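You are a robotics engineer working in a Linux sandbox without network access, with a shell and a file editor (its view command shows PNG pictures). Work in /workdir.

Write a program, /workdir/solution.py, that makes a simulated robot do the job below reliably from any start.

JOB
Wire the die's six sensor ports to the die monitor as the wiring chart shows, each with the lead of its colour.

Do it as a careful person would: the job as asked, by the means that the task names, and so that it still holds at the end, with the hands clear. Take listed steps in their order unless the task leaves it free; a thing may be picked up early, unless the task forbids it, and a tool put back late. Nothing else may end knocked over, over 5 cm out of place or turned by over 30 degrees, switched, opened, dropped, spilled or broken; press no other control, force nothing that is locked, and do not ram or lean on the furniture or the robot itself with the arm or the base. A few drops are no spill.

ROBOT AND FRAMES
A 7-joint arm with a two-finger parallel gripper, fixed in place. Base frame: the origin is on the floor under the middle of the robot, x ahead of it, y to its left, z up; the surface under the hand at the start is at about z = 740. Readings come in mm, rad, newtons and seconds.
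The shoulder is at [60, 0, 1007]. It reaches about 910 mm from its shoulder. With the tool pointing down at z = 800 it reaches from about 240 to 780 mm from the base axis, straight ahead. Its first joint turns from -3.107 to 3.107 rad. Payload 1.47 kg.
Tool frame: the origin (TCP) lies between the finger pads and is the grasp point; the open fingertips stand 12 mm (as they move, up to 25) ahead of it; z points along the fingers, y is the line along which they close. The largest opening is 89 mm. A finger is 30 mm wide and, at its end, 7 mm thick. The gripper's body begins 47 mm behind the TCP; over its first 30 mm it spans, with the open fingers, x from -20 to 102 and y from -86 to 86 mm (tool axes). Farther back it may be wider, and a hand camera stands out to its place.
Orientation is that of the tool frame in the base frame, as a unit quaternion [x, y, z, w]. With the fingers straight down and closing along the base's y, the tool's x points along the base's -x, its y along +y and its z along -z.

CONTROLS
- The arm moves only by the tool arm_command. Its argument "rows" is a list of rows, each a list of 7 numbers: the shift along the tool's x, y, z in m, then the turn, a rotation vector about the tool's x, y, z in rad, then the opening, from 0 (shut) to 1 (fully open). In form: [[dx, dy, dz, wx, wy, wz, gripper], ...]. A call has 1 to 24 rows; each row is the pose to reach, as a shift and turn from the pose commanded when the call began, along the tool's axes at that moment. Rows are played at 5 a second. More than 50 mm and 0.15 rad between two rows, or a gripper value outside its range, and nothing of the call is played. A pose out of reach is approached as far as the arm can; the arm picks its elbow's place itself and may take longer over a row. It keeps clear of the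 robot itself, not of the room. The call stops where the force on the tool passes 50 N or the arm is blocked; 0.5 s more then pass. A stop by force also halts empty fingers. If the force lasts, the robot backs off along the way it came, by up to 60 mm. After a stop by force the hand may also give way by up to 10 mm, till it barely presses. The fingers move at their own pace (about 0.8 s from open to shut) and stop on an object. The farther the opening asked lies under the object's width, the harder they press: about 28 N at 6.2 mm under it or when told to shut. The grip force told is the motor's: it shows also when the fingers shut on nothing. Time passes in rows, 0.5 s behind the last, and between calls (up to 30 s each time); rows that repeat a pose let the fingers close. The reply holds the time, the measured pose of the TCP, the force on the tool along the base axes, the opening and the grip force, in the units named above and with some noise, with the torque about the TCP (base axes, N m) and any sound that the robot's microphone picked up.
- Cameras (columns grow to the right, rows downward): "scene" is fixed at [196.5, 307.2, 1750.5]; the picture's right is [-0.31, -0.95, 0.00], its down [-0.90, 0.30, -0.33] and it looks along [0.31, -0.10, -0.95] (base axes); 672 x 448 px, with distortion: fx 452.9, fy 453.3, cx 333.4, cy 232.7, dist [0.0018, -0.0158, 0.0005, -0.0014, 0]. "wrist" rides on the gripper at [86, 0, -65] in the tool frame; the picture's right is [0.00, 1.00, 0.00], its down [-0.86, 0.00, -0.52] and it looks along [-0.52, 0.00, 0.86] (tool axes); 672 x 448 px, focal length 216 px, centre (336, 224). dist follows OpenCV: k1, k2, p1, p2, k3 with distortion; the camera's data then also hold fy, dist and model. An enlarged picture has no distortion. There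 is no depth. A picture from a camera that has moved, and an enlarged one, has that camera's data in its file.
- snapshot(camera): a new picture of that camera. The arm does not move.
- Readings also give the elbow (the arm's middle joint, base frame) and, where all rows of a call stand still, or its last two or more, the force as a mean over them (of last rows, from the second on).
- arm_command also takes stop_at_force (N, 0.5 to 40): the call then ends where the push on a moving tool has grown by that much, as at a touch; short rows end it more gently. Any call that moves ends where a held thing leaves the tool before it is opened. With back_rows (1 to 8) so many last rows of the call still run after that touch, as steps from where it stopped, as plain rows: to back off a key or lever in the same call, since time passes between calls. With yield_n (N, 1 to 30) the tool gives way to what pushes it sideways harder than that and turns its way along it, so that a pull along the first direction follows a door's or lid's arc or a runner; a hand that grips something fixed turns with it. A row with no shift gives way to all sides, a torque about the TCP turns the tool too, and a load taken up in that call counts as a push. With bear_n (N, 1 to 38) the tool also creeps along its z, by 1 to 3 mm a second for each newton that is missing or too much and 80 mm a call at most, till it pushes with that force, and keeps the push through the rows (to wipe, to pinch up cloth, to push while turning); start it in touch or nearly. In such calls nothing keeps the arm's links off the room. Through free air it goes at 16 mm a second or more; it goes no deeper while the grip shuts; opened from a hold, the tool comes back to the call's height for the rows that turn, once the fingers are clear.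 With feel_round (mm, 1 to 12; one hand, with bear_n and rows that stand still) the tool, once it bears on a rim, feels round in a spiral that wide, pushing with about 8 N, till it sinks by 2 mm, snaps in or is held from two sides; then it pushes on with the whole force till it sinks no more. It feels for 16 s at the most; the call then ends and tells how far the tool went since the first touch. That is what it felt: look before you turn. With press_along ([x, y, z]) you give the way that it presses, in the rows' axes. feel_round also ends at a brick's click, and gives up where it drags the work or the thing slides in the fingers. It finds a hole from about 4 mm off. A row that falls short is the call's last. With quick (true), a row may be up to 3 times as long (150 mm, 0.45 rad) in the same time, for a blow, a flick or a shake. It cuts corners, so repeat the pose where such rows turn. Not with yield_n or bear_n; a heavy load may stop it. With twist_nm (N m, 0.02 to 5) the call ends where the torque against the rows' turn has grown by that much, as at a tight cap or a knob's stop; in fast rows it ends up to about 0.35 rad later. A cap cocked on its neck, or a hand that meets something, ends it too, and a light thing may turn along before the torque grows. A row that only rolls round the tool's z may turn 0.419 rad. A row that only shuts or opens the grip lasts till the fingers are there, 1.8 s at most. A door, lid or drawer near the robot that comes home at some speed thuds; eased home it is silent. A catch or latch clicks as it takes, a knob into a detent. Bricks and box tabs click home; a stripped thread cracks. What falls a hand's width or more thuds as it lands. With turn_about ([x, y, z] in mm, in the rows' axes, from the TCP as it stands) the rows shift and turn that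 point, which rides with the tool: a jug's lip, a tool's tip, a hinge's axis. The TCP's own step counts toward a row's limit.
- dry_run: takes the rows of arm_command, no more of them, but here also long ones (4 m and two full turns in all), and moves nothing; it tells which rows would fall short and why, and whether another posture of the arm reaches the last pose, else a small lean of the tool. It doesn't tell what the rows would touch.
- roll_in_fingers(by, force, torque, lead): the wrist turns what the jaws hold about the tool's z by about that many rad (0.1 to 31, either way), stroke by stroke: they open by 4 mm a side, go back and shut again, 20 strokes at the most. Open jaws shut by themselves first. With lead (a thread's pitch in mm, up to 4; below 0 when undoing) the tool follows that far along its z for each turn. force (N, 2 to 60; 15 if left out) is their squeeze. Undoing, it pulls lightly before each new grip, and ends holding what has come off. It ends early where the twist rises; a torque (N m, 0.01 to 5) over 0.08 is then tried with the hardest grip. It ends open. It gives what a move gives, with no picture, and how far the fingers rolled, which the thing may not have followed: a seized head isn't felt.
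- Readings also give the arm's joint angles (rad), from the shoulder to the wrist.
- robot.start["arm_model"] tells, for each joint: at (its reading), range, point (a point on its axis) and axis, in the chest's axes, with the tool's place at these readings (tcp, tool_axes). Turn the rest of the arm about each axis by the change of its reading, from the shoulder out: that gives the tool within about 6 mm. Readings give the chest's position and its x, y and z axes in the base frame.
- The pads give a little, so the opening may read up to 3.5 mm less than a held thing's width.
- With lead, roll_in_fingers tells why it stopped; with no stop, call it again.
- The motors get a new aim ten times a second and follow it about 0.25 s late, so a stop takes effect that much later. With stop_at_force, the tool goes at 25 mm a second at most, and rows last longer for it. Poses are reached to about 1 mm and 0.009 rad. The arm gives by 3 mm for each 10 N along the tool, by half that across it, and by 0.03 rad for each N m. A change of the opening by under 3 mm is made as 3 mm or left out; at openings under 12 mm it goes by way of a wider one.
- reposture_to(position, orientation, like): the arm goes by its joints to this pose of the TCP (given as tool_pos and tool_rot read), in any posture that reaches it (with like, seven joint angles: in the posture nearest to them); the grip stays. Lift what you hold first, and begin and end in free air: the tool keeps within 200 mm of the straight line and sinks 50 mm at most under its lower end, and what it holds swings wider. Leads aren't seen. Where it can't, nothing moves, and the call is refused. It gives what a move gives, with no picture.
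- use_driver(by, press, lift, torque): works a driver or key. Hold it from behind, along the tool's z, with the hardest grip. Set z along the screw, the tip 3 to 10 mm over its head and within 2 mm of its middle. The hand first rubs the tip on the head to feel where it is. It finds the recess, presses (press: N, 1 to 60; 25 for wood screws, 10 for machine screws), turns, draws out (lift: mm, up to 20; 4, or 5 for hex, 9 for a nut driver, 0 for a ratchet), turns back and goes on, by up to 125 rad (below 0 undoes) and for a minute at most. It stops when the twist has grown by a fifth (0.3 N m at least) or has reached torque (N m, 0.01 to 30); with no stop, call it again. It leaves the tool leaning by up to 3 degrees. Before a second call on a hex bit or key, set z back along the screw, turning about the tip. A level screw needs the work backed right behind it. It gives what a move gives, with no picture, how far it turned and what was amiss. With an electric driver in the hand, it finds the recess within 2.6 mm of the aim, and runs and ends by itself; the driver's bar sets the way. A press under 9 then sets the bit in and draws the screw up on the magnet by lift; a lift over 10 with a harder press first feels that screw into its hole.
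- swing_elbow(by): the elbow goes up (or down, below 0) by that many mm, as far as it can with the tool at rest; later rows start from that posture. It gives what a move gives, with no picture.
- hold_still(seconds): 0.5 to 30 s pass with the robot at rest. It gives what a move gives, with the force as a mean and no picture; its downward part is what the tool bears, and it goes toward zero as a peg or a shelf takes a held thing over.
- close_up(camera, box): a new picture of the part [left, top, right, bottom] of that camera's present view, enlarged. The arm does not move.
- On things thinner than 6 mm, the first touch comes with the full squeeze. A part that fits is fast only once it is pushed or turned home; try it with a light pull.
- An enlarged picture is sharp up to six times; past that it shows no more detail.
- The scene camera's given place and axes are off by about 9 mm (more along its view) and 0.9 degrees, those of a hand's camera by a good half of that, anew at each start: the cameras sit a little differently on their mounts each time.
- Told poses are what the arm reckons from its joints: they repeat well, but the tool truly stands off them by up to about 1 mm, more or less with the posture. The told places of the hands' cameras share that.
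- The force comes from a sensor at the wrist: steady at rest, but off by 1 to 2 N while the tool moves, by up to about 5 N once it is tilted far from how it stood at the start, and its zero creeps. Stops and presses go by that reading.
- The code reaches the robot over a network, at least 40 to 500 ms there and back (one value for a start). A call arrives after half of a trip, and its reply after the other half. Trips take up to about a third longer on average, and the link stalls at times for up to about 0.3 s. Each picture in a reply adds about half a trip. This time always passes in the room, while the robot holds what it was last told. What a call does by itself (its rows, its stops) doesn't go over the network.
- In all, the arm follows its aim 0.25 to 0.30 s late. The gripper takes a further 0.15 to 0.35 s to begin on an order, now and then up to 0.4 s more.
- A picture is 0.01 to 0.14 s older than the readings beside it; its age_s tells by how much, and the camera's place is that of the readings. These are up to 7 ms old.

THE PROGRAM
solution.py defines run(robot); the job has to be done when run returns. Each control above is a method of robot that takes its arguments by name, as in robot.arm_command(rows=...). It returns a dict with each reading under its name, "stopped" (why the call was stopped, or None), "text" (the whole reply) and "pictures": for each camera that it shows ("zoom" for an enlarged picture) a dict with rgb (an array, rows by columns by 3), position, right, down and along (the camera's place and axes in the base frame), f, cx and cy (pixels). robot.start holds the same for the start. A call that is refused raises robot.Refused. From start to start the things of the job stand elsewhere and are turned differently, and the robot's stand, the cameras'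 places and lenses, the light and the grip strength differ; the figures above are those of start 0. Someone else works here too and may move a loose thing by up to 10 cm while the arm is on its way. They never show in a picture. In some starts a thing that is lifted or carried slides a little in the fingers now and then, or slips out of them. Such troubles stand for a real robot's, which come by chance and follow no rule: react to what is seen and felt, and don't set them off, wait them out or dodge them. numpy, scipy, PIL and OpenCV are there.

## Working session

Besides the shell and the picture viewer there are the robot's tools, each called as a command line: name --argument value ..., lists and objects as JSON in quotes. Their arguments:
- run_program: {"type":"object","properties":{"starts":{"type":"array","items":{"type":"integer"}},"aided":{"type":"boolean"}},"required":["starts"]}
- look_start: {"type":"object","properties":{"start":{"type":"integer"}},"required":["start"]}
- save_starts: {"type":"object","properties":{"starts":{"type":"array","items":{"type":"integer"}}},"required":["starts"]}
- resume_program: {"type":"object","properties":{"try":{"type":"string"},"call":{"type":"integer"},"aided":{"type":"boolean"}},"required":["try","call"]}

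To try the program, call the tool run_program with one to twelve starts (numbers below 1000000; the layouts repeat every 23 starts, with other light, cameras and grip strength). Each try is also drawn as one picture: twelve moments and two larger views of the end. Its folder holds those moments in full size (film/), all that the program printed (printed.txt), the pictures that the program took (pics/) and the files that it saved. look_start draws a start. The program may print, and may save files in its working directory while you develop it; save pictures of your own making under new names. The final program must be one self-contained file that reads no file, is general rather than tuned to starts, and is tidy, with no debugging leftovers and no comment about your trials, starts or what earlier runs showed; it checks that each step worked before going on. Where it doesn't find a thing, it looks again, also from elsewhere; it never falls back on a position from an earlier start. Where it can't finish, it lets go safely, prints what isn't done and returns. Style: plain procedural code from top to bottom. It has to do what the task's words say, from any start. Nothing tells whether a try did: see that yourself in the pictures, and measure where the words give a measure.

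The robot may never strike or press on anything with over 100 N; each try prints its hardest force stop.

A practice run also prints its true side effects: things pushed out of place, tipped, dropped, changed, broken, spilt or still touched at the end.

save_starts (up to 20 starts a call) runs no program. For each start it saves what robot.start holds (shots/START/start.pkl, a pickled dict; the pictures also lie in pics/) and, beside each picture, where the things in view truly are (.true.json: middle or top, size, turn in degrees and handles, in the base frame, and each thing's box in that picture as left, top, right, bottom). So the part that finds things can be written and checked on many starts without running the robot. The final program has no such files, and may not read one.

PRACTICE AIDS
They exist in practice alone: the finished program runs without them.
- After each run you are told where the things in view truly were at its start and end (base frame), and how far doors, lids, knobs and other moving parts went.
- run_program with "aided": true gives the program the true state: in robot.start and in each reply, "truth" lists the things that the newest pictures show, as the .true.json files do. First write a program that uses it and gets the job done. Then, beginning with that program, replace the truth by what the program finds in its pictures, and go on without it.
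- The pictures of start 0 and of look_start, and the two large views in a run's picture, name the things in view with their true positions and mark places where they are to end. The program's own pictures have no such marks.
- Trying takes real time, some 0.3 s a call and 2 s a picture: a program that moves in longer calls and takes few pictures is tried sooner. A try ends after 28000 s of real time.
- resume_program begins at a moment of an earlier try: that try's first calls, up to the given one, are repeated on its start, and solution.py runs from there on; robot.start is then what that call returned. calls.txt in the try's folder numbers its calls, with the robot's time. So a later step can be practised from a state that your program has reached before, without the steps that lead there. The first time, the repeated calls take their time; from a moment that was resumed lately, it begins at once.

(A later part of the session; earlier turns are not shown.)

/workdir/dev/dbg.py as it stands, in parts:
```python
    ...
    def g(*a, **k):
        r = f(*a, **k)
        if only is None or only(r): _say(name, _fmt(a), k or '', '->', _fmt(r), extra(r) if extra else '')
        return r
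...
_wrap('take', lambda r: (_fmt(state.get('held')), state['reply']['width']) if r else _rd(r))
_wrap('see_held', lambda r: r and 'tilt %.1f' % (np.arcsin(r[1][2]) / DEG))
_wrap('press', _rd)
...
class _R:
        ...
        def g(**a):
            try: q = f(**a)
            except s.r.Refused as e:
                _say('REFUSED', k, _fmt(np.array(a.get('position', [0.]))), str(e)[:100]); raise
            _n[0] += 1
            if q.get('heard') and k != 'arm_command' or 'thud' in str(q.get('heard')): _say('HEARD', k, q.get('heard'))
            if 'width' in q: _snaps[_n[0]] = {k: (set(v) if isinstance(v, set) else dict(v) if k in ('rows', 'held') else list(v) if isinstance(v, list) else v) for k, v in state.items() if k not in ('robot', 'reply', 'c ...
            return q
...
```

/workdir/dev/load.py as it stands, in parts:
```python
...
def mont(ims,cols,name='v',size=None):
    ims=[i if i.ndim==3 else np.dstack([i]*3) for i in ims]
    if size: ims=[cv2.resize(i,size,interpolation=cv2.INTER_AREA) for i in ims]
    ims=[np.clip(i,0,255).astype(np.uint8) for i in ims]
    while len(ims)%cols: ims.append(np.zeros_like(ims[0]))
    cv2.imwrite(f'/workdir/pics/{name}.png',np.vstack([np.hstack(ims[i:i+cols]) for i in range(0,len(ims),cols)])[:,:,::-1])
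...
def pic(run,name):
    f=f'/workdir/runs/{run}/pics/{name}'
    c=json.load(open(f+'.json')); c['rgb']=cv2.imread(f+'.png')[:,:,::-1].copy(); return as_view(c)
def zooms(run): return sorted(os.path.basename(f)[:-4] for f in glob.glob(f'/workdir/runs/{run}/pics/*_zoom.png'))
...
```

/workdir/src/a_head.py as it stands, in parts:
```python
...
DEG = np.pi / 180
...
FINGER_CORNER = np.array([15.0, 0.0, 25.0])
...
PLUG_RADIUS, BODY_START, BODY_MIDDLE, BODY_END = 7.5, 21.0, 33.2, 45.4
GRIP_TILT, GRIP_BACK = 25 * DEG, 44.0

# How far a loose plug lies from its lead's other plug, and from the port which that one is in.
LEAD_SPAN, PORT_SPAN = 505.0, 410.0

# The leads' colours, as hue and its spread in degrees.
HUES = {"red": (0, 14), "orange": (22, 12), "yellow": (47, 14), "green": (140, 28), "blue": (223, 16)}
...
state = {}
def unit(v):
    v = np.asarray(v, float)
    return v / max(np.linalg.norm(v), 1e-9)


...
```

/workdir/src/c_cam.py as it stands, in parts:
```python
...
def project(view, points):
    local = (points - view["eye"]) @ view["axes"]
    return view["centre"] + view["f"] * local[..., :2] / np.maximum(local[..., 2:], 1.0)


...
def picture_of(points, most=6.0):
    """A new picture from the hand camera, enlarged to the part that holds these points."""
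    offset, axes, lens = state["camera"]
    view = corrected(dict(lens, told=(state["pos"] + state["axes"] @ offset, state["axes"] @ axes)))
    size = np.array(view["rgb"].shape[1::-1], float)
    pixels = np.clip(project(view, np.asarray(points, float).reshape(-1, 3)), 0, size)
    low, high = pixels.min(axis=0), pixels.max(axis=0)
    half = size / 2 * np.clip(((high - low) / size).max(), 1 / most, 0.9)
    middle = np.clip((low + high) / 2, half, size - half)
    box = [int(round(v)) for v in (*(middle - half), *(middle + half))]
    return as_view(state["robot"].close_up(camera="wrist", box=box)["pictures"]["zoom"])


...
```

View /workdir/pics/v.png

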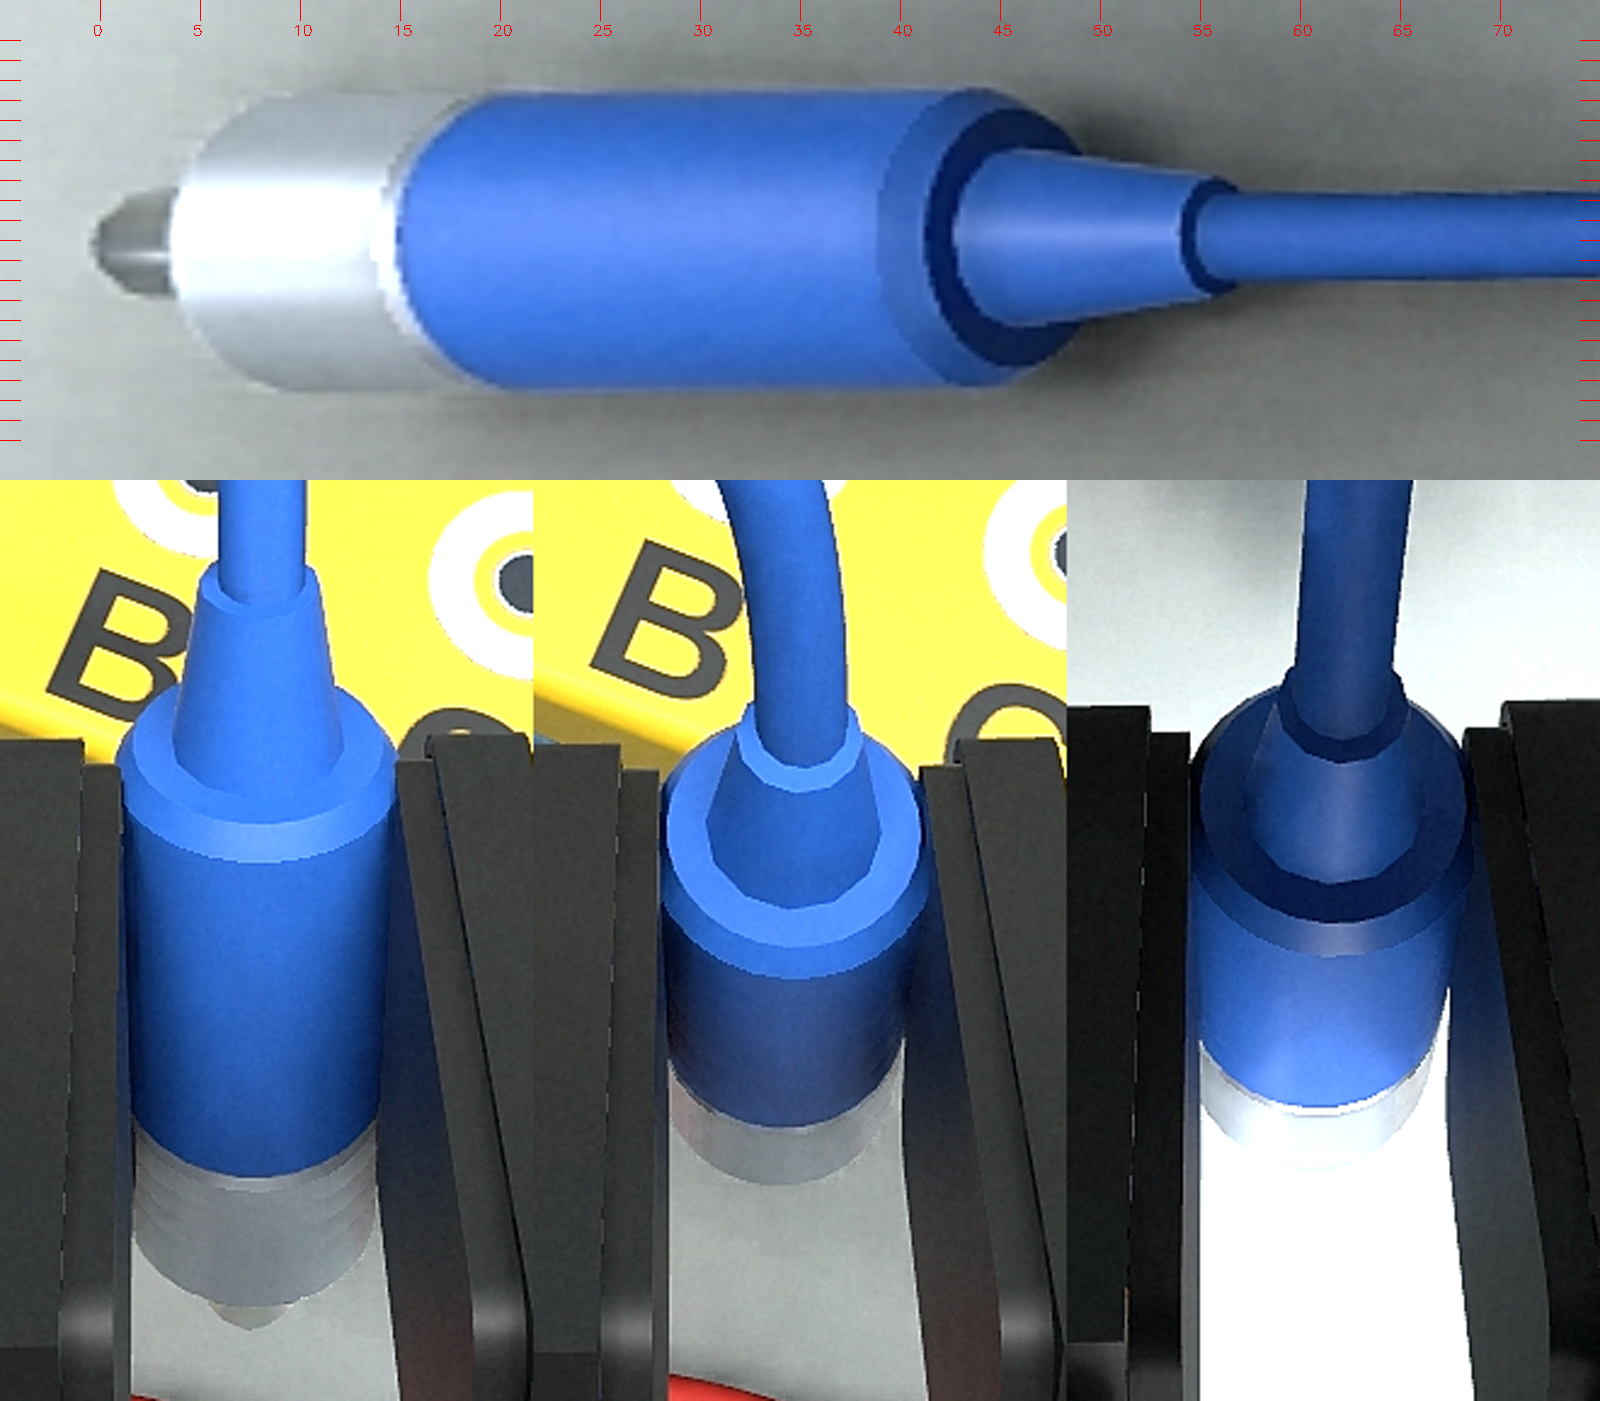

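```bash
cd /workdir && cat > /tmp/rim.py <<'E'
from scipy.optimize import minimize
RIMS = np.array([(10, 7.5, 0.9), (21, 7.2, 1.0), (44, 7.5, 1.3), (46, 6.4, 2.1), (46, 4.4, 1.3), (56, 2.9, 1.6)])
def rim_points(grasps):
    """grasps (x, y, z of the rear face, tilt) -> points"""
    x, y, z, tilt = grasps.T[..., None, None]
    back, radius, arc = RIMS.T[..., None]
    turn = arc * np.linspace(-1, 1, 13)
    along, over = 46 - back, radius * np.cos(turn)
    return np.stack([x - along * np.cos(tilt) - over * np.sin(tilt), y + radius * np.sin(turn) + 0*x,
                     z + along * np.sin(tilt) - over * np.cos(tilt)], axis=-1)
def edge_field(rgb, blur):
    image = np.sqrt(rgb.astype(np.float32) + 5)
    image = cv2.GaussianBlur(image, (0, 0), blur)
    gy, gx = np.gradient(image, axis=(0, 1))
    field = np.dstack([(gx * gx).sum(2), 2 * (gx * gy).sum(2), (gy * gy).sum(2)])
    return field / (np.median(field[..., 0] + field[..., 2]) * K0**2)
K0=3.0
def rim_match(view, field, grasps, per=False):
    pixels = project(view, rim_points(grasps))
    ty, tx = np.moveaxis(np.gradient(pixels, axis=2), -1, 0)[::-1]
    flat = (pixels.reshape(len(grasps), -1, 2) - 0.5).astype(np.float32)
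    f = cv2.remap(field, flat, None, cv2.INTER_LINEAR).reshape(*tx.shape, 3)
    across = np.clip(f[..., 0] * ty * ty - f[..., 1] * tx * ty + f[..., 2] * tx * tx, 0, None) / (tx * tx + ty * ty)
    s = np.sqrt(across) / (1 + np.sqrt(f[..., 0] + f[..., 2]))
    return s.mean(axis=2) if per else s.mean(axis=(1, 2))
def fit_held(view, start):
    sight = unit((start[:3] - view["eye"]) * [1, 0, 1])
    basis = np.array([[*sight, 0], [0, 1, 0, 0], [sight[2], 0, -sight[0], 0], [0, 0, 0, DEG]])
    best = start[None]
    for blur, steps, counts, keep in ((2.5, (5, 0.7, 0.4, 1.5), (1, 1, 22, 20), 12), (1.2, (1.5, 0.2, 0.12, 0.5), (2, 2, 2, 2), 3), (1.0, (0.5, 0.07, 0.04, 0.2), (2, 2, 2, 2), 1), (1.0, (0.3, 0.03, 0.02, 0.1), (2, 2, 2, 2), 1)):
        grid = np.stack(np.meshgrid(*[s * np.arange(-c, c + 1) for s, c in zip(steps, counts)]), -1).reshape(-1, 4)
        grasps = (best[:, None] + grid @ basis).reshape(-1, 4)
        field=edge_field(view["rgb"], blur)
        scores = rim_match(view, field, grasps)
        best = grasps[np.argsort(-scores)[:keep]]
    return best[0], scores.max(), rim_match(view, field, best, True)[0]
def in_tool(view, cam):
    offset,axes,_=cam; axes=view['told'][1]@axes.T; pos=view['told'][0]-axes@offset
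    return dict(view, eye=axes.T@(view['eye']-pos), axes=axes.T@view['axes'])
def held_pics(run):
    snaps,cam,model=pickle.load(open(f'/workdir/runs/{run}/snaps.pkl','rb'))
    calls=[int(l.split()[0]) for l in open(f'/workdir/runs/{run}/calls.txt') if 'close_up' in l]
    zs=sorted(zooms(run),key=lambda s:int(s.split('_')[0])); assert len(zs)==len(calls)
    L=open(f'/workdir/runs/{run}/log.txt').read().split('\n'); out=[]
    for i,l in enumerate(L):
        if ' see_held ' in l:
            n=int(l.split()[0]); k=min(k for k in snaps if k>n); state.update(snaps[k])
            out.append((n,in_tool(pic(run,zs[calls.index(n)]),cam),dict(state['held']),' take ' in L[i-1]))
    return out
def nominal(held):
    t=held['tilt']; axis = np.array([-np.cos(t), 0, np.sin(t)]); across = np.array([-axis[2], 0, axis[0]])
    return np.r_[FINGER_CORNER + (held["back"] - 46) * axis + (PLUG_RADIUS - 1.3) * across, t]
def tip_of(g): return g[:3]+46*np.array([-np.cos(g[3]),0,np.sin(g[3])])
E
cat > /tmp/t.py <<'E'
exec(open('/workdir/dev/load.py').read()); exec(open('/tmp/rim.py').read())
import time
ims=[]
for run in ('014_start8','014_start10'):
  for n,view,held,first in held_pics(run):
    if not first and n%3: continue
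    t=time.time(); g0=nominal(held); g,s,per=fit_held(view,g0)
    d=tip_of(g)-tip_of(g0); ax=np.array([-np.cos(g0[3]),0,np.sin(g0[3])])
    print(run[-2:],n,held['colour'][:3],int(first),'along %.1f y %.1f lat %.1f tilt %.1f score %.2f'%(d@ax,d[1],d@[-ax[2],0,ax[0]],g[3]/DEG,s),per,'%.2fs'%(time.time()-t))
    im=np.clip(view['rgb']*1.8,0,255).astype(np.uint8)
    for q in project(view,rim_points(g[None])).reshape(-1,2): cv2.circle(im,(int(q[0]),int(q[1])),1,(255,0,255),-1)
    cv2.putText(im,str(n),(245,60),0,0.7,(255,0,255),2)
    ims.append(im[40:370,240:440])
mont(ims[::2][:36],9)
E
python3 /tmp/t.py
```

```text
t8 48 blu 1 along 1.8 y 0.4 lat -0.5 tilt 24.9 score 0.68 [0.44 0.8  0.55 0.79 0.78 0.74] 0.34s
t8 54 blu 0 along 1.1 y 0.3 lat -0.6 tilt 25.1 score 0.79 [0.65 0.79 0.77 0.85 0.87 0.84] 0.24s
t8 75 blu 0 along -2.7 y 0.4 lat 13.1 tilt 1.5 score 0.67 [0.68 0.83 0.7  0.69 0.51 0.63] 0.23s
t8 93 blu 0 along -2.5 y 0.4 lat 13.2 tilt 1.3 score 0.66 [0.63 0.84 0.71 0.68 0.5  0.62] 0.24s
t8 116 blu 1 along 1.8 y 0.5 lat -0.8 tilt 25.6 score 0.65 [0.56 0.63 0.61 0.8  0.67 0.6 ] 0.23s
t8 201 ora 1 along 0.1 y 0.4 lat -0.8 tilt 25.6 score 0.80 [0.81 0.88 0.71 0.86 0.82 0.72] 0.23s
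t8 271 ora 1 along 0.3 y 0.6 lat -0.7 tilt 25.2 score 0.62 [0.49 0.68 0.56 0.75 0.69 0.57] 0.24s
t8 312 ora 0 along -0.8 y 0.3 lat 4.6 tilt 17.0 score 0.71 [0.45 0.79 0.69 0.72 0.8  0.8 ] 0.23s
t8 336 ora 1 along 3.3 y 0.2 lat -0.6 tilt 24.8 score 0.65 [0.52 0.75 0.64 0.77 0.66 0.57] 0.23s
t8 342 ora 0 along 2.8 y 0.2 lat -0.7 tilt 25.0 score 0.75 [0.34 0.7  0.82 0.88 0.92 0.81] 0.26s
t8 365 ora 1 along 2.1 y 0.2 lat -0.3 tilt 24.9 score 0.62 [0.6  0.7  0.6  0.7  0.64 0.48] 0.25s
t8 427 blu 1 along -1.5 y 0.5 lat -2.8 tilt 25.3 score 0.63 [0.58 0.79 0.66 0.59 0.6  0.58] 0.25s
t8 478 gre 1 along 1.2 y 0.2 lat -1.3 tilt 25.9 score 0.73 [0.6  0.83 0.59 0.81 0.77 0.8 ] 0.23s
t8 528 blu 1 along 2.4 y 0.3 lat -1.1 tilt 25.3 score 0.70 [0.59 0.77 0.53 0.74 0.8  0.73] 0.24s
t8 594 blu 1 along -0.2 y 0.2 lat -0.6 tilt 25.6 score 0.71 [0.87 0.83 0.47 0.81 0.66 0.64] 0.23s
t8 600 blu 0 along 1.2 y 0.3 lat -0.9 tilt 25.0 score 0.75 [0.59 0.72 0.75 0.81 0.85 0.79] 0.24s
t8 621 blu 0 along -2.2 y 0.4 lat 11.7 tilt 4.9 score 0.66 [0.65 0.8  0.7  0.67 0.49 0.62] 0.24s
t8 644 blu 1 along -1.3 y 0.5 lat -0.1 tilt 25.1 score 0.61 [0.5  0.77 0.45 0.75 0.63 0.54] 0.26s
t8 694 blu 1 along -1.5 y 0.4 lat -0.7 tilt 25.4 score 0.68 [0.71 0.83 0.46 0.72 0.69 0.66] 0.23s
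t8 715 yel 1 along 2.2 y 0.2 lat -0.4 tilt 25.0 score 0.57 [0.31 0.79 0.58 0.73 0.58 0.41] 0.24s
t8 738 yel 0 along 0.3 y 0.4 lat 9.6 tilt 8.7 score 0.72 [0.59 0.83 0.77 0.76 0.69 0.71] 0.26s
t8 765 gre 1 along -4.7 y 1.1 lat -11.4 tilt 50.8 score 0.54 [0.59 0.69 0.3  0.51 0.61 0.52] 0.25s
t8 817 gre 1 along -0.7 y 0.4 lat -1.0 tilt 25.1 score 0.76 [0.82 0.85 0.66 0.72 0.76 0.72] 0.24s
t8 868 gre 1 along -1.6 y 0.2 lat -0.9 tilt 25.6 score 0.72 [0.8  0.75 0.64 0.73 0.72 0.68] 0.27s
t8 905 gre 1 along -0.5 y 0.3 lat -1.0 tilt 25.4 score 0.73 [0.95 0.82 0.54 0.71 0.72 0.62] 0.26s
t8 935 yel 1 along 4.5 y 0.5 lat -0.9 tilt 25.0 score 0.68 [0.45 0.77 0.62 0.81 0.8  0.62] 0.34s
t8 1003 yel 1 along 1.9 y 0.4 lat -0.7 tilt 25.0 score 0.71 [0.6  0.81 0.58 0.8  0.7  0.76] 0.27s
t8 1050 yel 1 along 2.5 y 0.4 lat -0.5 tilt 25.0 score 0.69 [0.46 0.79 0.63 0.82 0.78 0.68] 0.24s
t8 1056 yel 0 along 2.4 y 0.3 lat -0.8 tilt 25.1 score 0.78 [0.5  0.77 0.81 0.88 0.89 0.82] 0.24s
t8 1077 yel 0 along 0.5 y 0.4 lat 11.5 tilt 5.5 score 0.73 [0.63 0.84 0.75 0.76 0.68 0.71] 0.25s
t8 1116 yel 1 along 2.2 y 0.4 lat -0.5 tilt 24.9 score 0.71 [0.55 0.84 0.59 0.8  0.75 0.75] 0.26s
t8 1122 yel 0 along 2.8 y 0.4 lat -0.8 tilt 24.8 score 0.77 [0.48 0.76 0.81 0.86 0.88 0.85] 0.29s
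t8 1143 yel 0 along -2.4 y 0.5 lat 15.1 tilt -3.0 score 0.69 [0.56 0.84 0.71 0.71 0.63 0.69] 0.27s
t8 1166 yel 1 along 2.0 y 0.3 lat -0.5 tilt 25.0 score 0.70 [0.61 0.86 0.59 0.75 0.69 0.72] 0.27s
t8 1213 yel 1 along 3.0 y 0.4 lat -1.1 tilt 25.2 score 0.73 [0.71 0.84 0.62 0.79 0.73 0.71] 0.24s
t8 1258 yel 1 along 2.6 y 0.4 lat -1.2 tilt 25.5 score 0.73 [0.62 0.82 0.62 0.81 0.76 0.74] 0.24s
t8 1303 yel 1 along 2.1 y 0.5 lat -0.6 tilt 24.8 score 0.69 [0.48 0.8  0.59 0.77 0.77 0.71] 0.24s
t8 1353 yel 1 along 2.4 y 0.3 lat -1.2 tilt 25.5 score 0.71 [0.63 0.83 0.58 0.8  0.74 0.66] 0.23s
t8 1359 yel 0 along 2.6 y 0.3 lat -1.1 tilt 25.1 score 0.79 [0.51 0.8  0.82 0.88 0.89 0.87] 0.23s
t8 1396 yel 1 along 2.4 y 0.4 lat -0.8 tilt 25.2 score 0.72 [0.56 0.84 0.59 0.81 0.79 0.71] 0.23s
t8 1441 yel 1 along 1.9 y 0.5 lat -0.7 tilt 24.9 score 0.67 [0.43 0.77 0.61 0.81 0.74 0.67] 0.24s
t8 1491 yel 1 along 2.4 y 0.4 lat -1.2 tilt 26.3 score 0.73 [0.64 0.85 0.62 0.82 0.7  0.73] 0.26s
t8 1497 yel 0 along 2.1 y 0.3 lat -1.0 tilt 26.0 score 0.79 [0.54 0.76 0.81 0.87 0.88 0.87] 0.25s
t8 1539 yel 1 along 3.7 y 0.3 lat -1.4 tilt 26.1 score 0.75 [0.71 0.87 0.66 0.82 0.72 0.72] 0.25s
t8 1545 yel 0 along 3.0 y 0.3 lat -1.1 tilt 25.9 score 0.79 [0.53 0.76 0.8  0.88 0.88 0.87] 0.24s
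10 48 blu 1 along 0.9 y 1.0 lat -0.6 tilt 25.2 score 0.66 [0.54 0.75 0.48 0.72 0.71 0.74] 0.25s
10 69 ora 1 along 0.2 y 1.0 lat -1.0 tilt 25.6 score 0.69 [0.66 0.83 0.59 0.76 0.69 0.58] 0.30s
10 121 ora 1 along -0.1 y 0.9 lat -1.0 tilt 25.6 score 0.70 [0.64 0.84 0.58 0.81 0.71 0.65] 0.25s
10 151 ora 1 along 1.1 y 0.9 lat -1.3 tilt 25.8 score 0.64 [0.73 0.78 0.5  0.69 0.59 0.54] 0.25s
10 189 ora 1 along -1.9 y 1.3 lat -3.0 tilt 40.5 score 0.56 [0.85 0.85 0.35 0.39 0.6  0.33] 0.26s
10 195 ora 0 along 2.8 y 0.8 lat -0.9 tilt 24.6 score 0.70 [0.32 0.66 0.79 0.83 0.87 0.71] 0.26s
10 219 gre 1 along 1.5 y 0.8 lat -0.9 tilt 24.2 score 0.65 [0.37 0.8  0.56 0.63 0.76 0.77] 0.25s
10 225 gre 0 along 0.3 y 0.8 lat -1.0 tilt 24.6 score 0.68 [0.32 0.62 0.75 0.78 0.86 0.77] 0.25s
10 249 gre 1 along -1.8 y 0.9 lat -3.5 tilt 25.0 score 0.60 [0.5  0.78 0.5  0.67 0.67 0.49] 0.25s
10 280 yel 1 along -0.4 y 0.7 lat -0.9 tilt 25.8 score 0.64 [0.45 0.67 0.64 0.79 0.76 0.55] 0.32s
10 311 yel 1 along 3.5 y 0.8 lat -0.7 tilt 24.3 score 0.60 [0.27 0.7  0.58 0.73 0.76 0.57] 0.27s
10 373 yel 1 along 1.1 y 0.9 lat -1.1 tilt 25.4 score 0.70 [0.5  0.86 0.68 0.8  0.68 0.68] 0.27s
10 404 yel 1 along 0.7 y 0.9 lat -0.8 tilt 25.8 score 0.70 [0.75 0.81 0.58 0.77 0.66 0.61] 0.25s
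10 433 blu 1 along -4.1 y 1.1 lat -3.3 tilt 41.0 score 0.56 [0.89 0.91 0.35 0.35 0.55 0.28] 0.26s
10 463 whi 1 along 1.8 y 0.9 lat -0.3 tilt 24.2 score 0.69 [0.46 0.74 0.55 0.74 0.82 0.79] 0.26s
10 489 whi 0 along -1.6 y 0.9 lat 3.3 tilt 19.1 score 0.75 [0.81 0.39 0.83 0.77 0.84 0.87] 0.26s
10 512 whi 1 along -5.3 y 0.6 lat -1.4 tilt 25.3 score 0.49 [0.44 0.5  0.7  0.4  0.43 0.49] 0.26s
10 519 whi 0 along -6.3 y 0.8 lat -1.0 tilt 25.0 score 0.75 [0.74 0.5  0.84 0.77 0.82 0.83] 0.31s
10 540 whi 0 along 4.4 y 1.0 lat -12.0 tilt 47.9 score 0.50 [0.55 0.65 0.32 0.42 0.59 0.5 ] 0.28s
10 564 whi 1 along -0.9 y 0.8 lat -0.4 tilt 25.6 score 0.54 [0.85 0.58 0.36 0.61 0.42 0.44] 0.25s
10 585 whi 1 along 0.8 y 0.9 lat -1.0 tilt 25.5 score 0.68 [0.63 0.64 0.62 0.73 0.73 0.73] 0.24s
10 591 whi 0 along 1.0 y 0.9 lat -0.7 tilt 24.9 score 0.72 [0.49 0.47 0.83 0.83 0.84 0.83] 0.23s
10 664 whi 1 along -0.5 y 0.9 lat -0.8 tilt 25.3 score 0.61 [0.54 0.69 0.49 0.76 0.58 0.58] 0.24s
10 715 whi 1 along -0.5 y 1.0 lat -0.7 tilt 25.1 score 0.55 [0.72 0.49 0.51 0.63 0.49 0.48] 0.24s
10 766 whi 1 along -1.4 y 0.9 lat -0.6 tilt 24.4 score 0.70 [0.64 0.72 0.58 0.71 0.77 0.78] 0.25s
10 787 whi 1 along 1.7 y 0.9 lat -0.7 tilt 24.9 score 0.73 [0.62 0.73 0.62 0.8  0.83 0.77] 0.30s
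10 816 whi 1 along 0.7 y 0.9 lat -0.7 tilt 25.4 score 0.70 [0.6  0.71 0.63 0.72 0.78 0.76] 0.22s
10 822 whi 0 along 0.3 y 0.9 lat -0.7 tilt 25.3 score 0.74 [0.64 0.53 0.79 0.84 0.8  0.84] 0.23s
10 851 whi 1 along 1.4 y 1.0 lat -1.1 tilt 25.8 score 0.58 [0.84 0.64 0.45 0.55 0.47 0.52] 0.23s
10 901 whi 1 along 8.2 y 1.2 lat -5.9 tilt 39.9 score 0.52 [0.86 0.83 0.51 0.39 0.33 0.18] 0.24s
10 921 whi 0 along -1.4 y 0.9 lat -1.2 tilt 25.5 score 0.72 [0.79 0.38 0.79 0.8  0.8  0.75] 0.24s
10 942 whi 0 along 6.5 y 0.7 lat -7.5 tilt 40.2 score 0.44 [0.54 0.52 0.54 0.5  0.27 0.24] 0.23s
10 973 whi 1 along 0.5 y 1.0 lat -1.1 tilt 25.2 score 0.56 [0.69 0.51 0.51 0.65 0.48 0.52] 0.24s
10 993 whi 0 along -0.8 y 0.9 lat 8.1 tilt 11.1 score 0.64 [0.69 0.63 0.67 0.58 0.58 0.71] 0.22s
10 1016 whi 1 along 1.5 y 0.9 lat -1.0 tilt 24.8 score 0.58 [0.8  0.56 0.53 0.56 0.51 0.55] 0.25s
10 1083 whi 1 along 0.2 y 0.9 lat -1.1 tilt 25.4 score 0.59 [0.81 0.63 0.59 0.58 0.43 0.48] 0.24s
10 1089 whi 0 along 0.1 y 0.9 lat -1.0 tilt 25.0 score 0.73 [0.77 0.43 0.78 0.83 0.81 0.78] 0.27s
10 1112 whi 1 along -4.1 y 0.7 lat 0.7 tilt 25.4 score 0.52 [0.77 0.56 0.59 0.56 0.37 0.26] 0.26s
10 1183 whi 1 along -0.2 y 0.8 lat -0.4 tilt 25.3 score 0.55 [0.81 0.62 0.49 0.52 0.43 0.42] 0.24s
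10 1233 whi 1 along 7.9 y 0.8 lat -6.6 tilt 40.6 score 0.53 [0.87 0.86 0.35 0.43 0.46 0.24] 0.25s
10 1239 whi 0 along -3.8 y 0.9 lat -0.5 tilt 24.8 score 0.70 [0.78 0.45 0.79 0.74 0.75 0.67] 0.23s
10 1260 whi 0 along 7.3 y 0.6 lat -16.4 tilt 49.1 score 0.48 [0.51 0.54 0.36 0.45 0.48 0.54] 0.24s
10 1281 whi 0 along 5.8 y -0.2 lat -17.9 tilt 49.1 score 0.44 [0.43 0.48 0.35 0.45 0.5  0.42] 0.25s
```

View /workdir/pics/v.png

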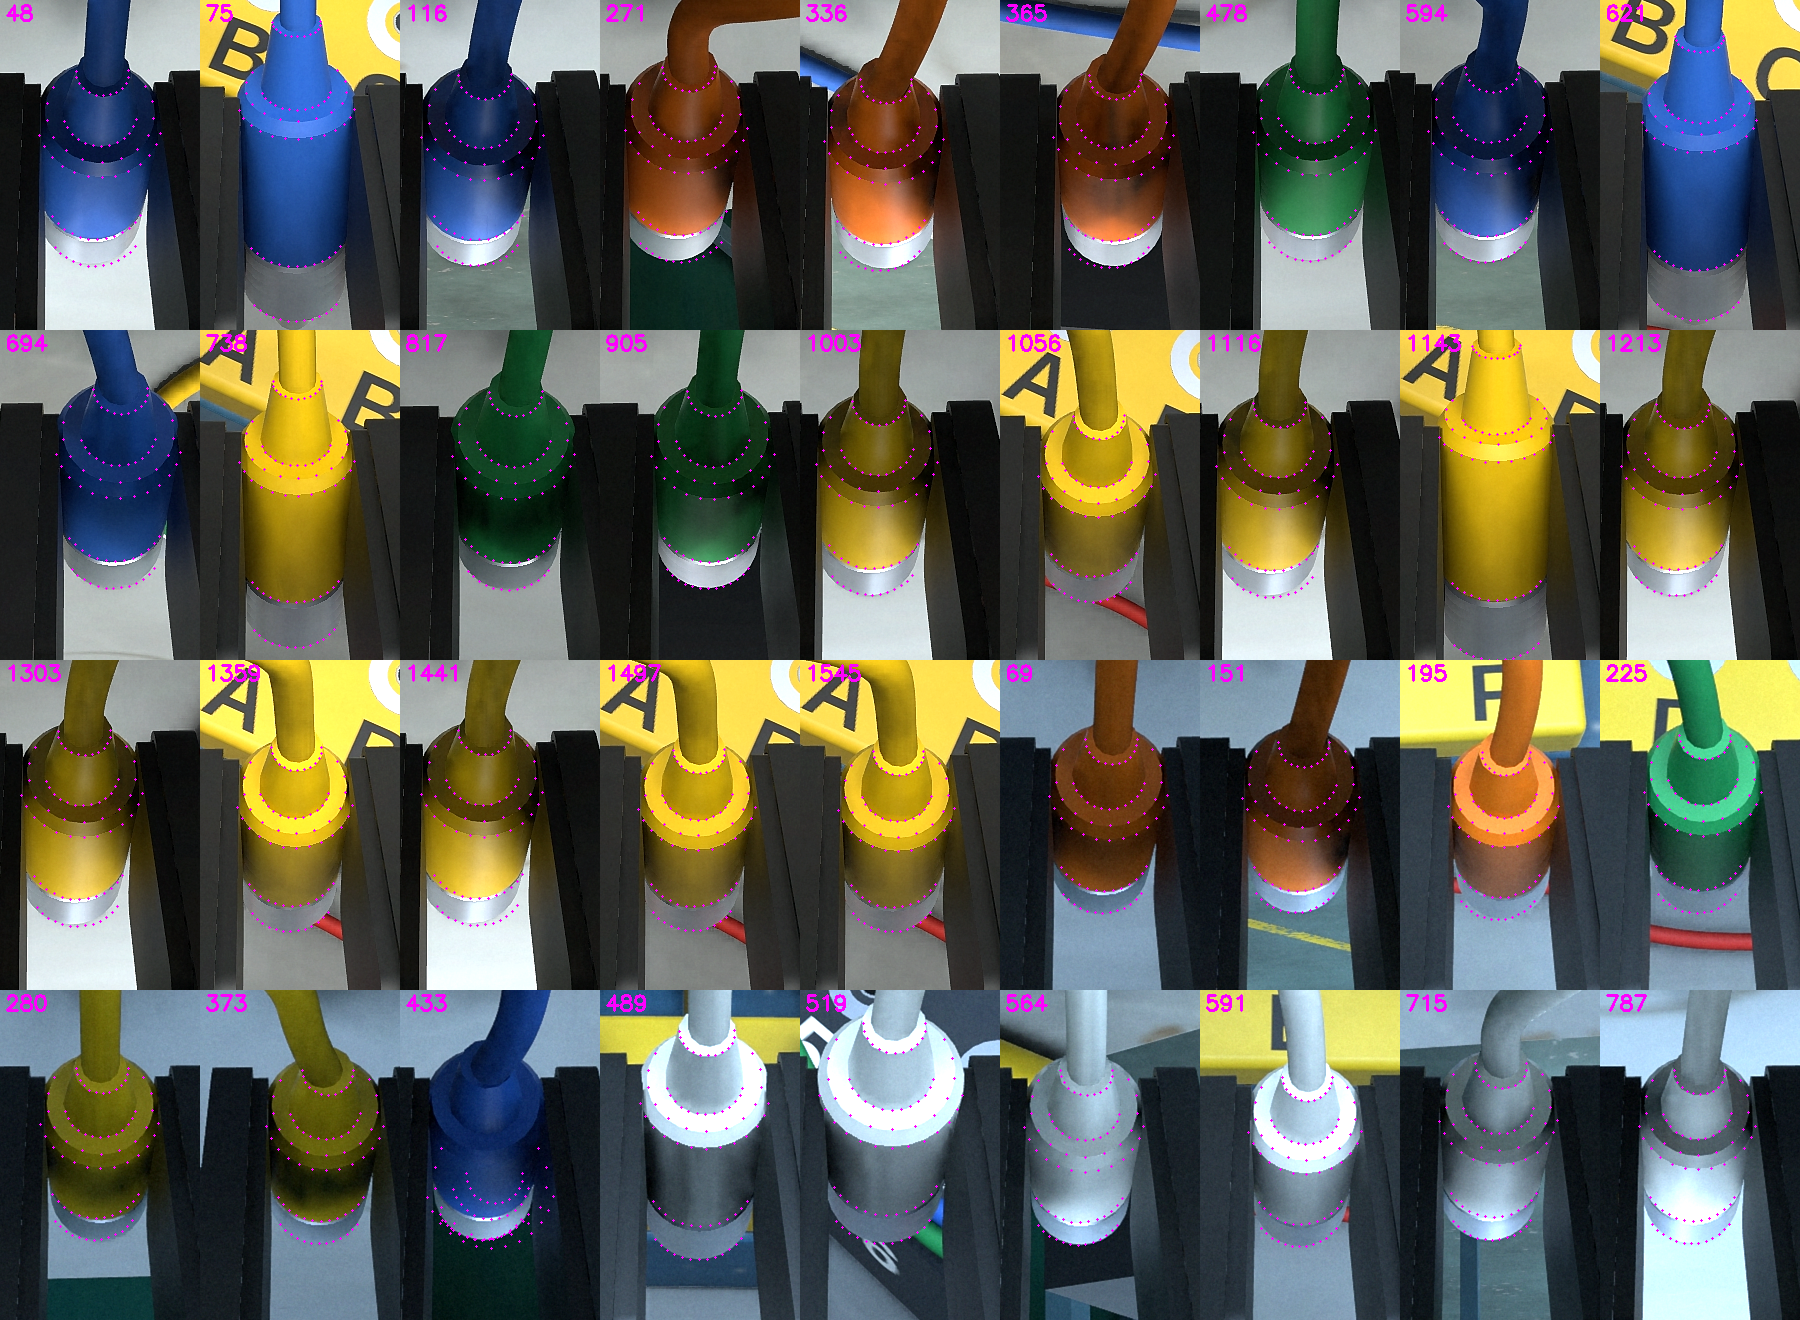

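```bash
cd /workdir && python3 - <<'E'
import re
p='src/a_head.py'; s=open(p).read()
s=s.replace('''GRIP_TILT, GRIP_BACK = 25 * DEG, 44.0
''','''GRIP_TILT, GRIP_BACK = 25 * DEG, 44.0

# The plug's rims: how far back each is, its radius, and half the arc of it that shows from behind.
REAR_FACE = 46.0
RIMS = np.array([(10, 7.5, 0.9), (21, 7.2, 1.0), (44, 7.5, 1.3), (46, 6.4, 2.1), (46, 4.4, 1.3), (56, 2.9, 1.6)])
''')
open(p,'w').write(s)
p='src/e_plugs.py'; s=open(p).read().rstrip('\n')
s+='''


def edge_field(rgb, blur):
    """The products of a picture's gradients (xx, 2xy, yy), in units that its grain stays under."""
    gy, gx = np.gradient(cv2.GaussianBlur(np.sqrt(rgb.astype(np.float32) + 5), (0, 0), blur), axis=(0, 1))
    field = np.dstack([(gx * gx).sum(axis=2), 2 * (gx * gy).sum(axis=2), (gy * gy).sum(axis=2)])
    return field / (9 * np.median(field[..., 0] + field[..., 2]) + 1e-6)


def rim_match(view, field, places):
    """How well edges run along the rims of a plug at these places (x, y, z of its rear face, tilt), from 0 to 1."""
    x, y, z, tilt = places.T[..., None, None]
    back, radius, arc = RIMS.T[..., None]
    turn = arc * np.linspace(-1, 1, 13)
    along, over = REAR_FACE - back, radius * np.cos(turn)
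    pixels = project(view, np.stack([x - along * np.cos(tilt) - over * np.sin(tilt), y + radius * np.sin(turn),
                                     z + along * np.sin(tilt) - over * np.cos(tilt)], axis=-1))
    dx, dy = np.moveaxis(np.gradient(pixels, axis=2), -1, 0)
    read = cv2.remap(field, (pixels.reshape(len(places), -1, 2) - 0.5).astype(np.float32), None, cv2.INTER_LINEAR)
    xx, xy, yy = np.moveaxis(read.reshape(*dx.shape, 3), -1, 0)
    across = np.clip(xx * dy * dy - xy * dx * dy + yy * dx * dx, 0, None) / (dx * dx + dy * dy)
    return (np.sqrt(across) / (1 + np.sqrt(xx + yy))).mean(axis=(1, 2))


def fit_rims(view, tip, axis):
    """Fit a plug between the fingers to a view in the tool frame, from where it was. Gives tip, axis and match."""
    known = np.r_[tip - REAR_FACE * axis, np.arcsin(axis[2])]
    sight = unit((known[:3] - view["eye"]) * [1, 0, 1])
    ways = np.array([[*sight, 0], [0, 1, 0, 0], [sight[2], 0, -sight[0], 0], [0, 0, 0, DEG]])
    places = np.array([[*known[:3], tilt * DEG] for tilt in (-10, 0, 10, 20, 30, 40)] + [known])
    for blur, steps, counts in ((2.0, (5, 0.8, 0.4, 1.5), (2, 1, 22, 3)), (1.4, (1.6, 0.25, 0.15, 0.6), (2, 2, 2, 2)),
                                (1.0, (0.7, 0.1, 0.06, 0.3), (2, 1, 2, 2)), (1.0, (0.3, 0.05, 0.03, 0.12), (2, 1, 2, 2))):
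        field = edge_field(view["rgb"], blur)
        shifts = np.stack(np.meshgrid(*[step * np.arange(-n, n + 1) for step, n in zip(steps, counts)]), axis=-1)
        for k in range(len(places) - (blur == 2.0)):
            near = places[k] + shifts.reshape(-1, 4) @ ways
            places[k] = near[rim_match(view, field, near).argmax()]
    matches = rim_match(view, field, places)
    best = (matches - 0.25 * np.abs(places[:, 3] - known[3]).clip(0, 0.3)).argmax()
    axis = np.array([-np.cos(places[best, 3]), 0, np.sin(places[best, 3])])
    return places[best, :3] + REAR_FACE * axis, axis, matches[best]


'''
open(p,'w').write(s)
E
cat > /tmp/t.py <<'E'
exec(open('/tmp/rim.py').read().split('def in_tool')[1].join(['def in_tool','']))
exec(open('/workdir/dev/load.py').read())
import time
ims=[]
for run in ('014_start8','014_start10'):
  R=[]
  for n,view,held,first in held_pics(run):
    t=time.time(); g0=nominal(held); ax=np.array([-np.cos(g0[3]),0,np.sin(g0[3])])
    tip,axis,s=fit_rims(view,tip_of(g0),ax)
    d=tip-tip_of(g0); tl=np.arcsin(axis[2])/DEG; lat=d@[-ax[2],0,ax[0]]
    R.append((first,d@ax,d[1],lat,tl,s))
    if s<0.55 or (first and abs(tl-25)>1.5) or (first and abs(lat+0.8)>1):
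      print(run[-2:],n,held['colour'][:3],int(first),'along %.1f y %.1f lat %.1f tilt %.1f score %.2f'%R[-1][1:],'h %.1f'%held['height'],'%.2fs'%(time.time()-t))
      im=np.clip(view['rgb']*1.8,0,255).astype(np.uint8)
      cv2.putText(im,str(n),(245,60),0,0.7,(255,0,255),2)
      ims.append(im[40:440,240:440])
  R=np.array(R); print(len(R),np.median(R[R[:,0]==1],axis=0),np.percentile(R[R[:,0]==0][:,5],[0,10,50]))
mont(ims[:27],9)
E
python3 /tmp/t.py
```

```text
t8 247 ora 0 along 10.9 y 0.0 lat -14.0 tilt 45.1 score 0.51 h 0.5 0.33s
t8 427 blu 1 along -1.5 y 0.5 lat -2.8 tilt 25.3 score 0.63 h 2.9 0.30s
t8 765 gre 1 along 0.8 y 0.0 lat -6.8 tilt 28.9 score 0.50 h 2.0 0.32s
t8 793 gre 0 along -9.3 y 0.2 lat -2.3 tilt 28.8 score 0.35 h 2.0 0.31s
t8 1582 yel 0 along 9.2 y -0.1 lat -15.1 tilt 44.8 score 0.51 h 0.7 0.29s
94 [ 1.    1.79  0.35 -0.7  25.21  0.7 ] [0.35 0.67 0.75]
10 189 ora 1 along 2.0 y 0.9 lat -0.9 tilt 25.1 score 0.54 h 0.2 0.28s
10 249 gre 1 along -1.7 y 0.9 lat -3.6 tilt 25.0 score 0.60 h 3.3 0.27s
10 433 blu 1 along -1.9 y 0.8 lat -0.9 tilt 25.7 score 0.54 h 0.1 0.30s
10 512 whi 1 along -5.7 y 0.6 lat -1.3 tilt 25.4 score 0.49 h 0.1 0.28s
10 540 whi 0 along -2.0 y 1.2 lat -7.7 tilt 41.1 score 0.47 h 0.1 0.35s
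10 564 whi 1 along -0.8 y 0.8 lat -0.4 tilt 25.5 score 0.54 h -0.0 0.30s
10 605 whi 0 along 15.7 y -0.7 lat -6.3 tilt 35.4 score 0.42 h 0.2 0.32s
10 625 whi 0 along 5.1 y -0.1 lat 6.2 tilt 25.4 score 0.37 h 0.2 0.29s
10 691 whi 0 along 7.7 y 1.1 lat -5.4 tilt 39.4 score 0.45 h 0.1 0.30s
10 742 whi 0 along -14.1 y -0.1 lat 1.9 tilt 22.4 score 0.37 h -0.0 0.31s
10 878 whi 0 along 6.8 y 0.8 lat -6.0 tilt 40.0 score 0.47 h -0.0 0.31s
10 942 whi 0 along 6.4 y 0.7 lat -7.5 tilt 40.2 score 0.44 h 0.2 0.30s
10 1043 whi 0 along 9.9 y 1.0 lat -6.3 tilt 39.6 score 0.44 h 0.2 0.28s
10 1112 whi 1 along -4.1 y 0.7 lat 0.7 tilt 25.4 score 0.52 h -0.1 0.31s
10 1139 whi 0 along -7.8 y -0.6 lat -2.3 tilt 20.3 score 0.53 h -0.1 0.28s
10 1160 whi 0 along -2.6 y 1.0 lat -20.2 tilt 45.7 score 0.46 h -0.1 0.30s
10 1210 whi 0 along 14.0 y 0.9 lat -11.6 tilt 40.9 score 0.44 h 0.1 0.31s
10 1260 whi 0 along 10.0 y 0.5 lat -14.9 tilt 42.3 score 0.45 h 0.1 0.31s
10 1281 whi 0 along 2.8 y -0.8 lat 4.7 tilt 23.5 score 0.39 h 0.1 0.31s
75 [ 1.    0.19  0.9  -0.88 25.34  0.6 ] [0.37 0.44 0.7 ]
```

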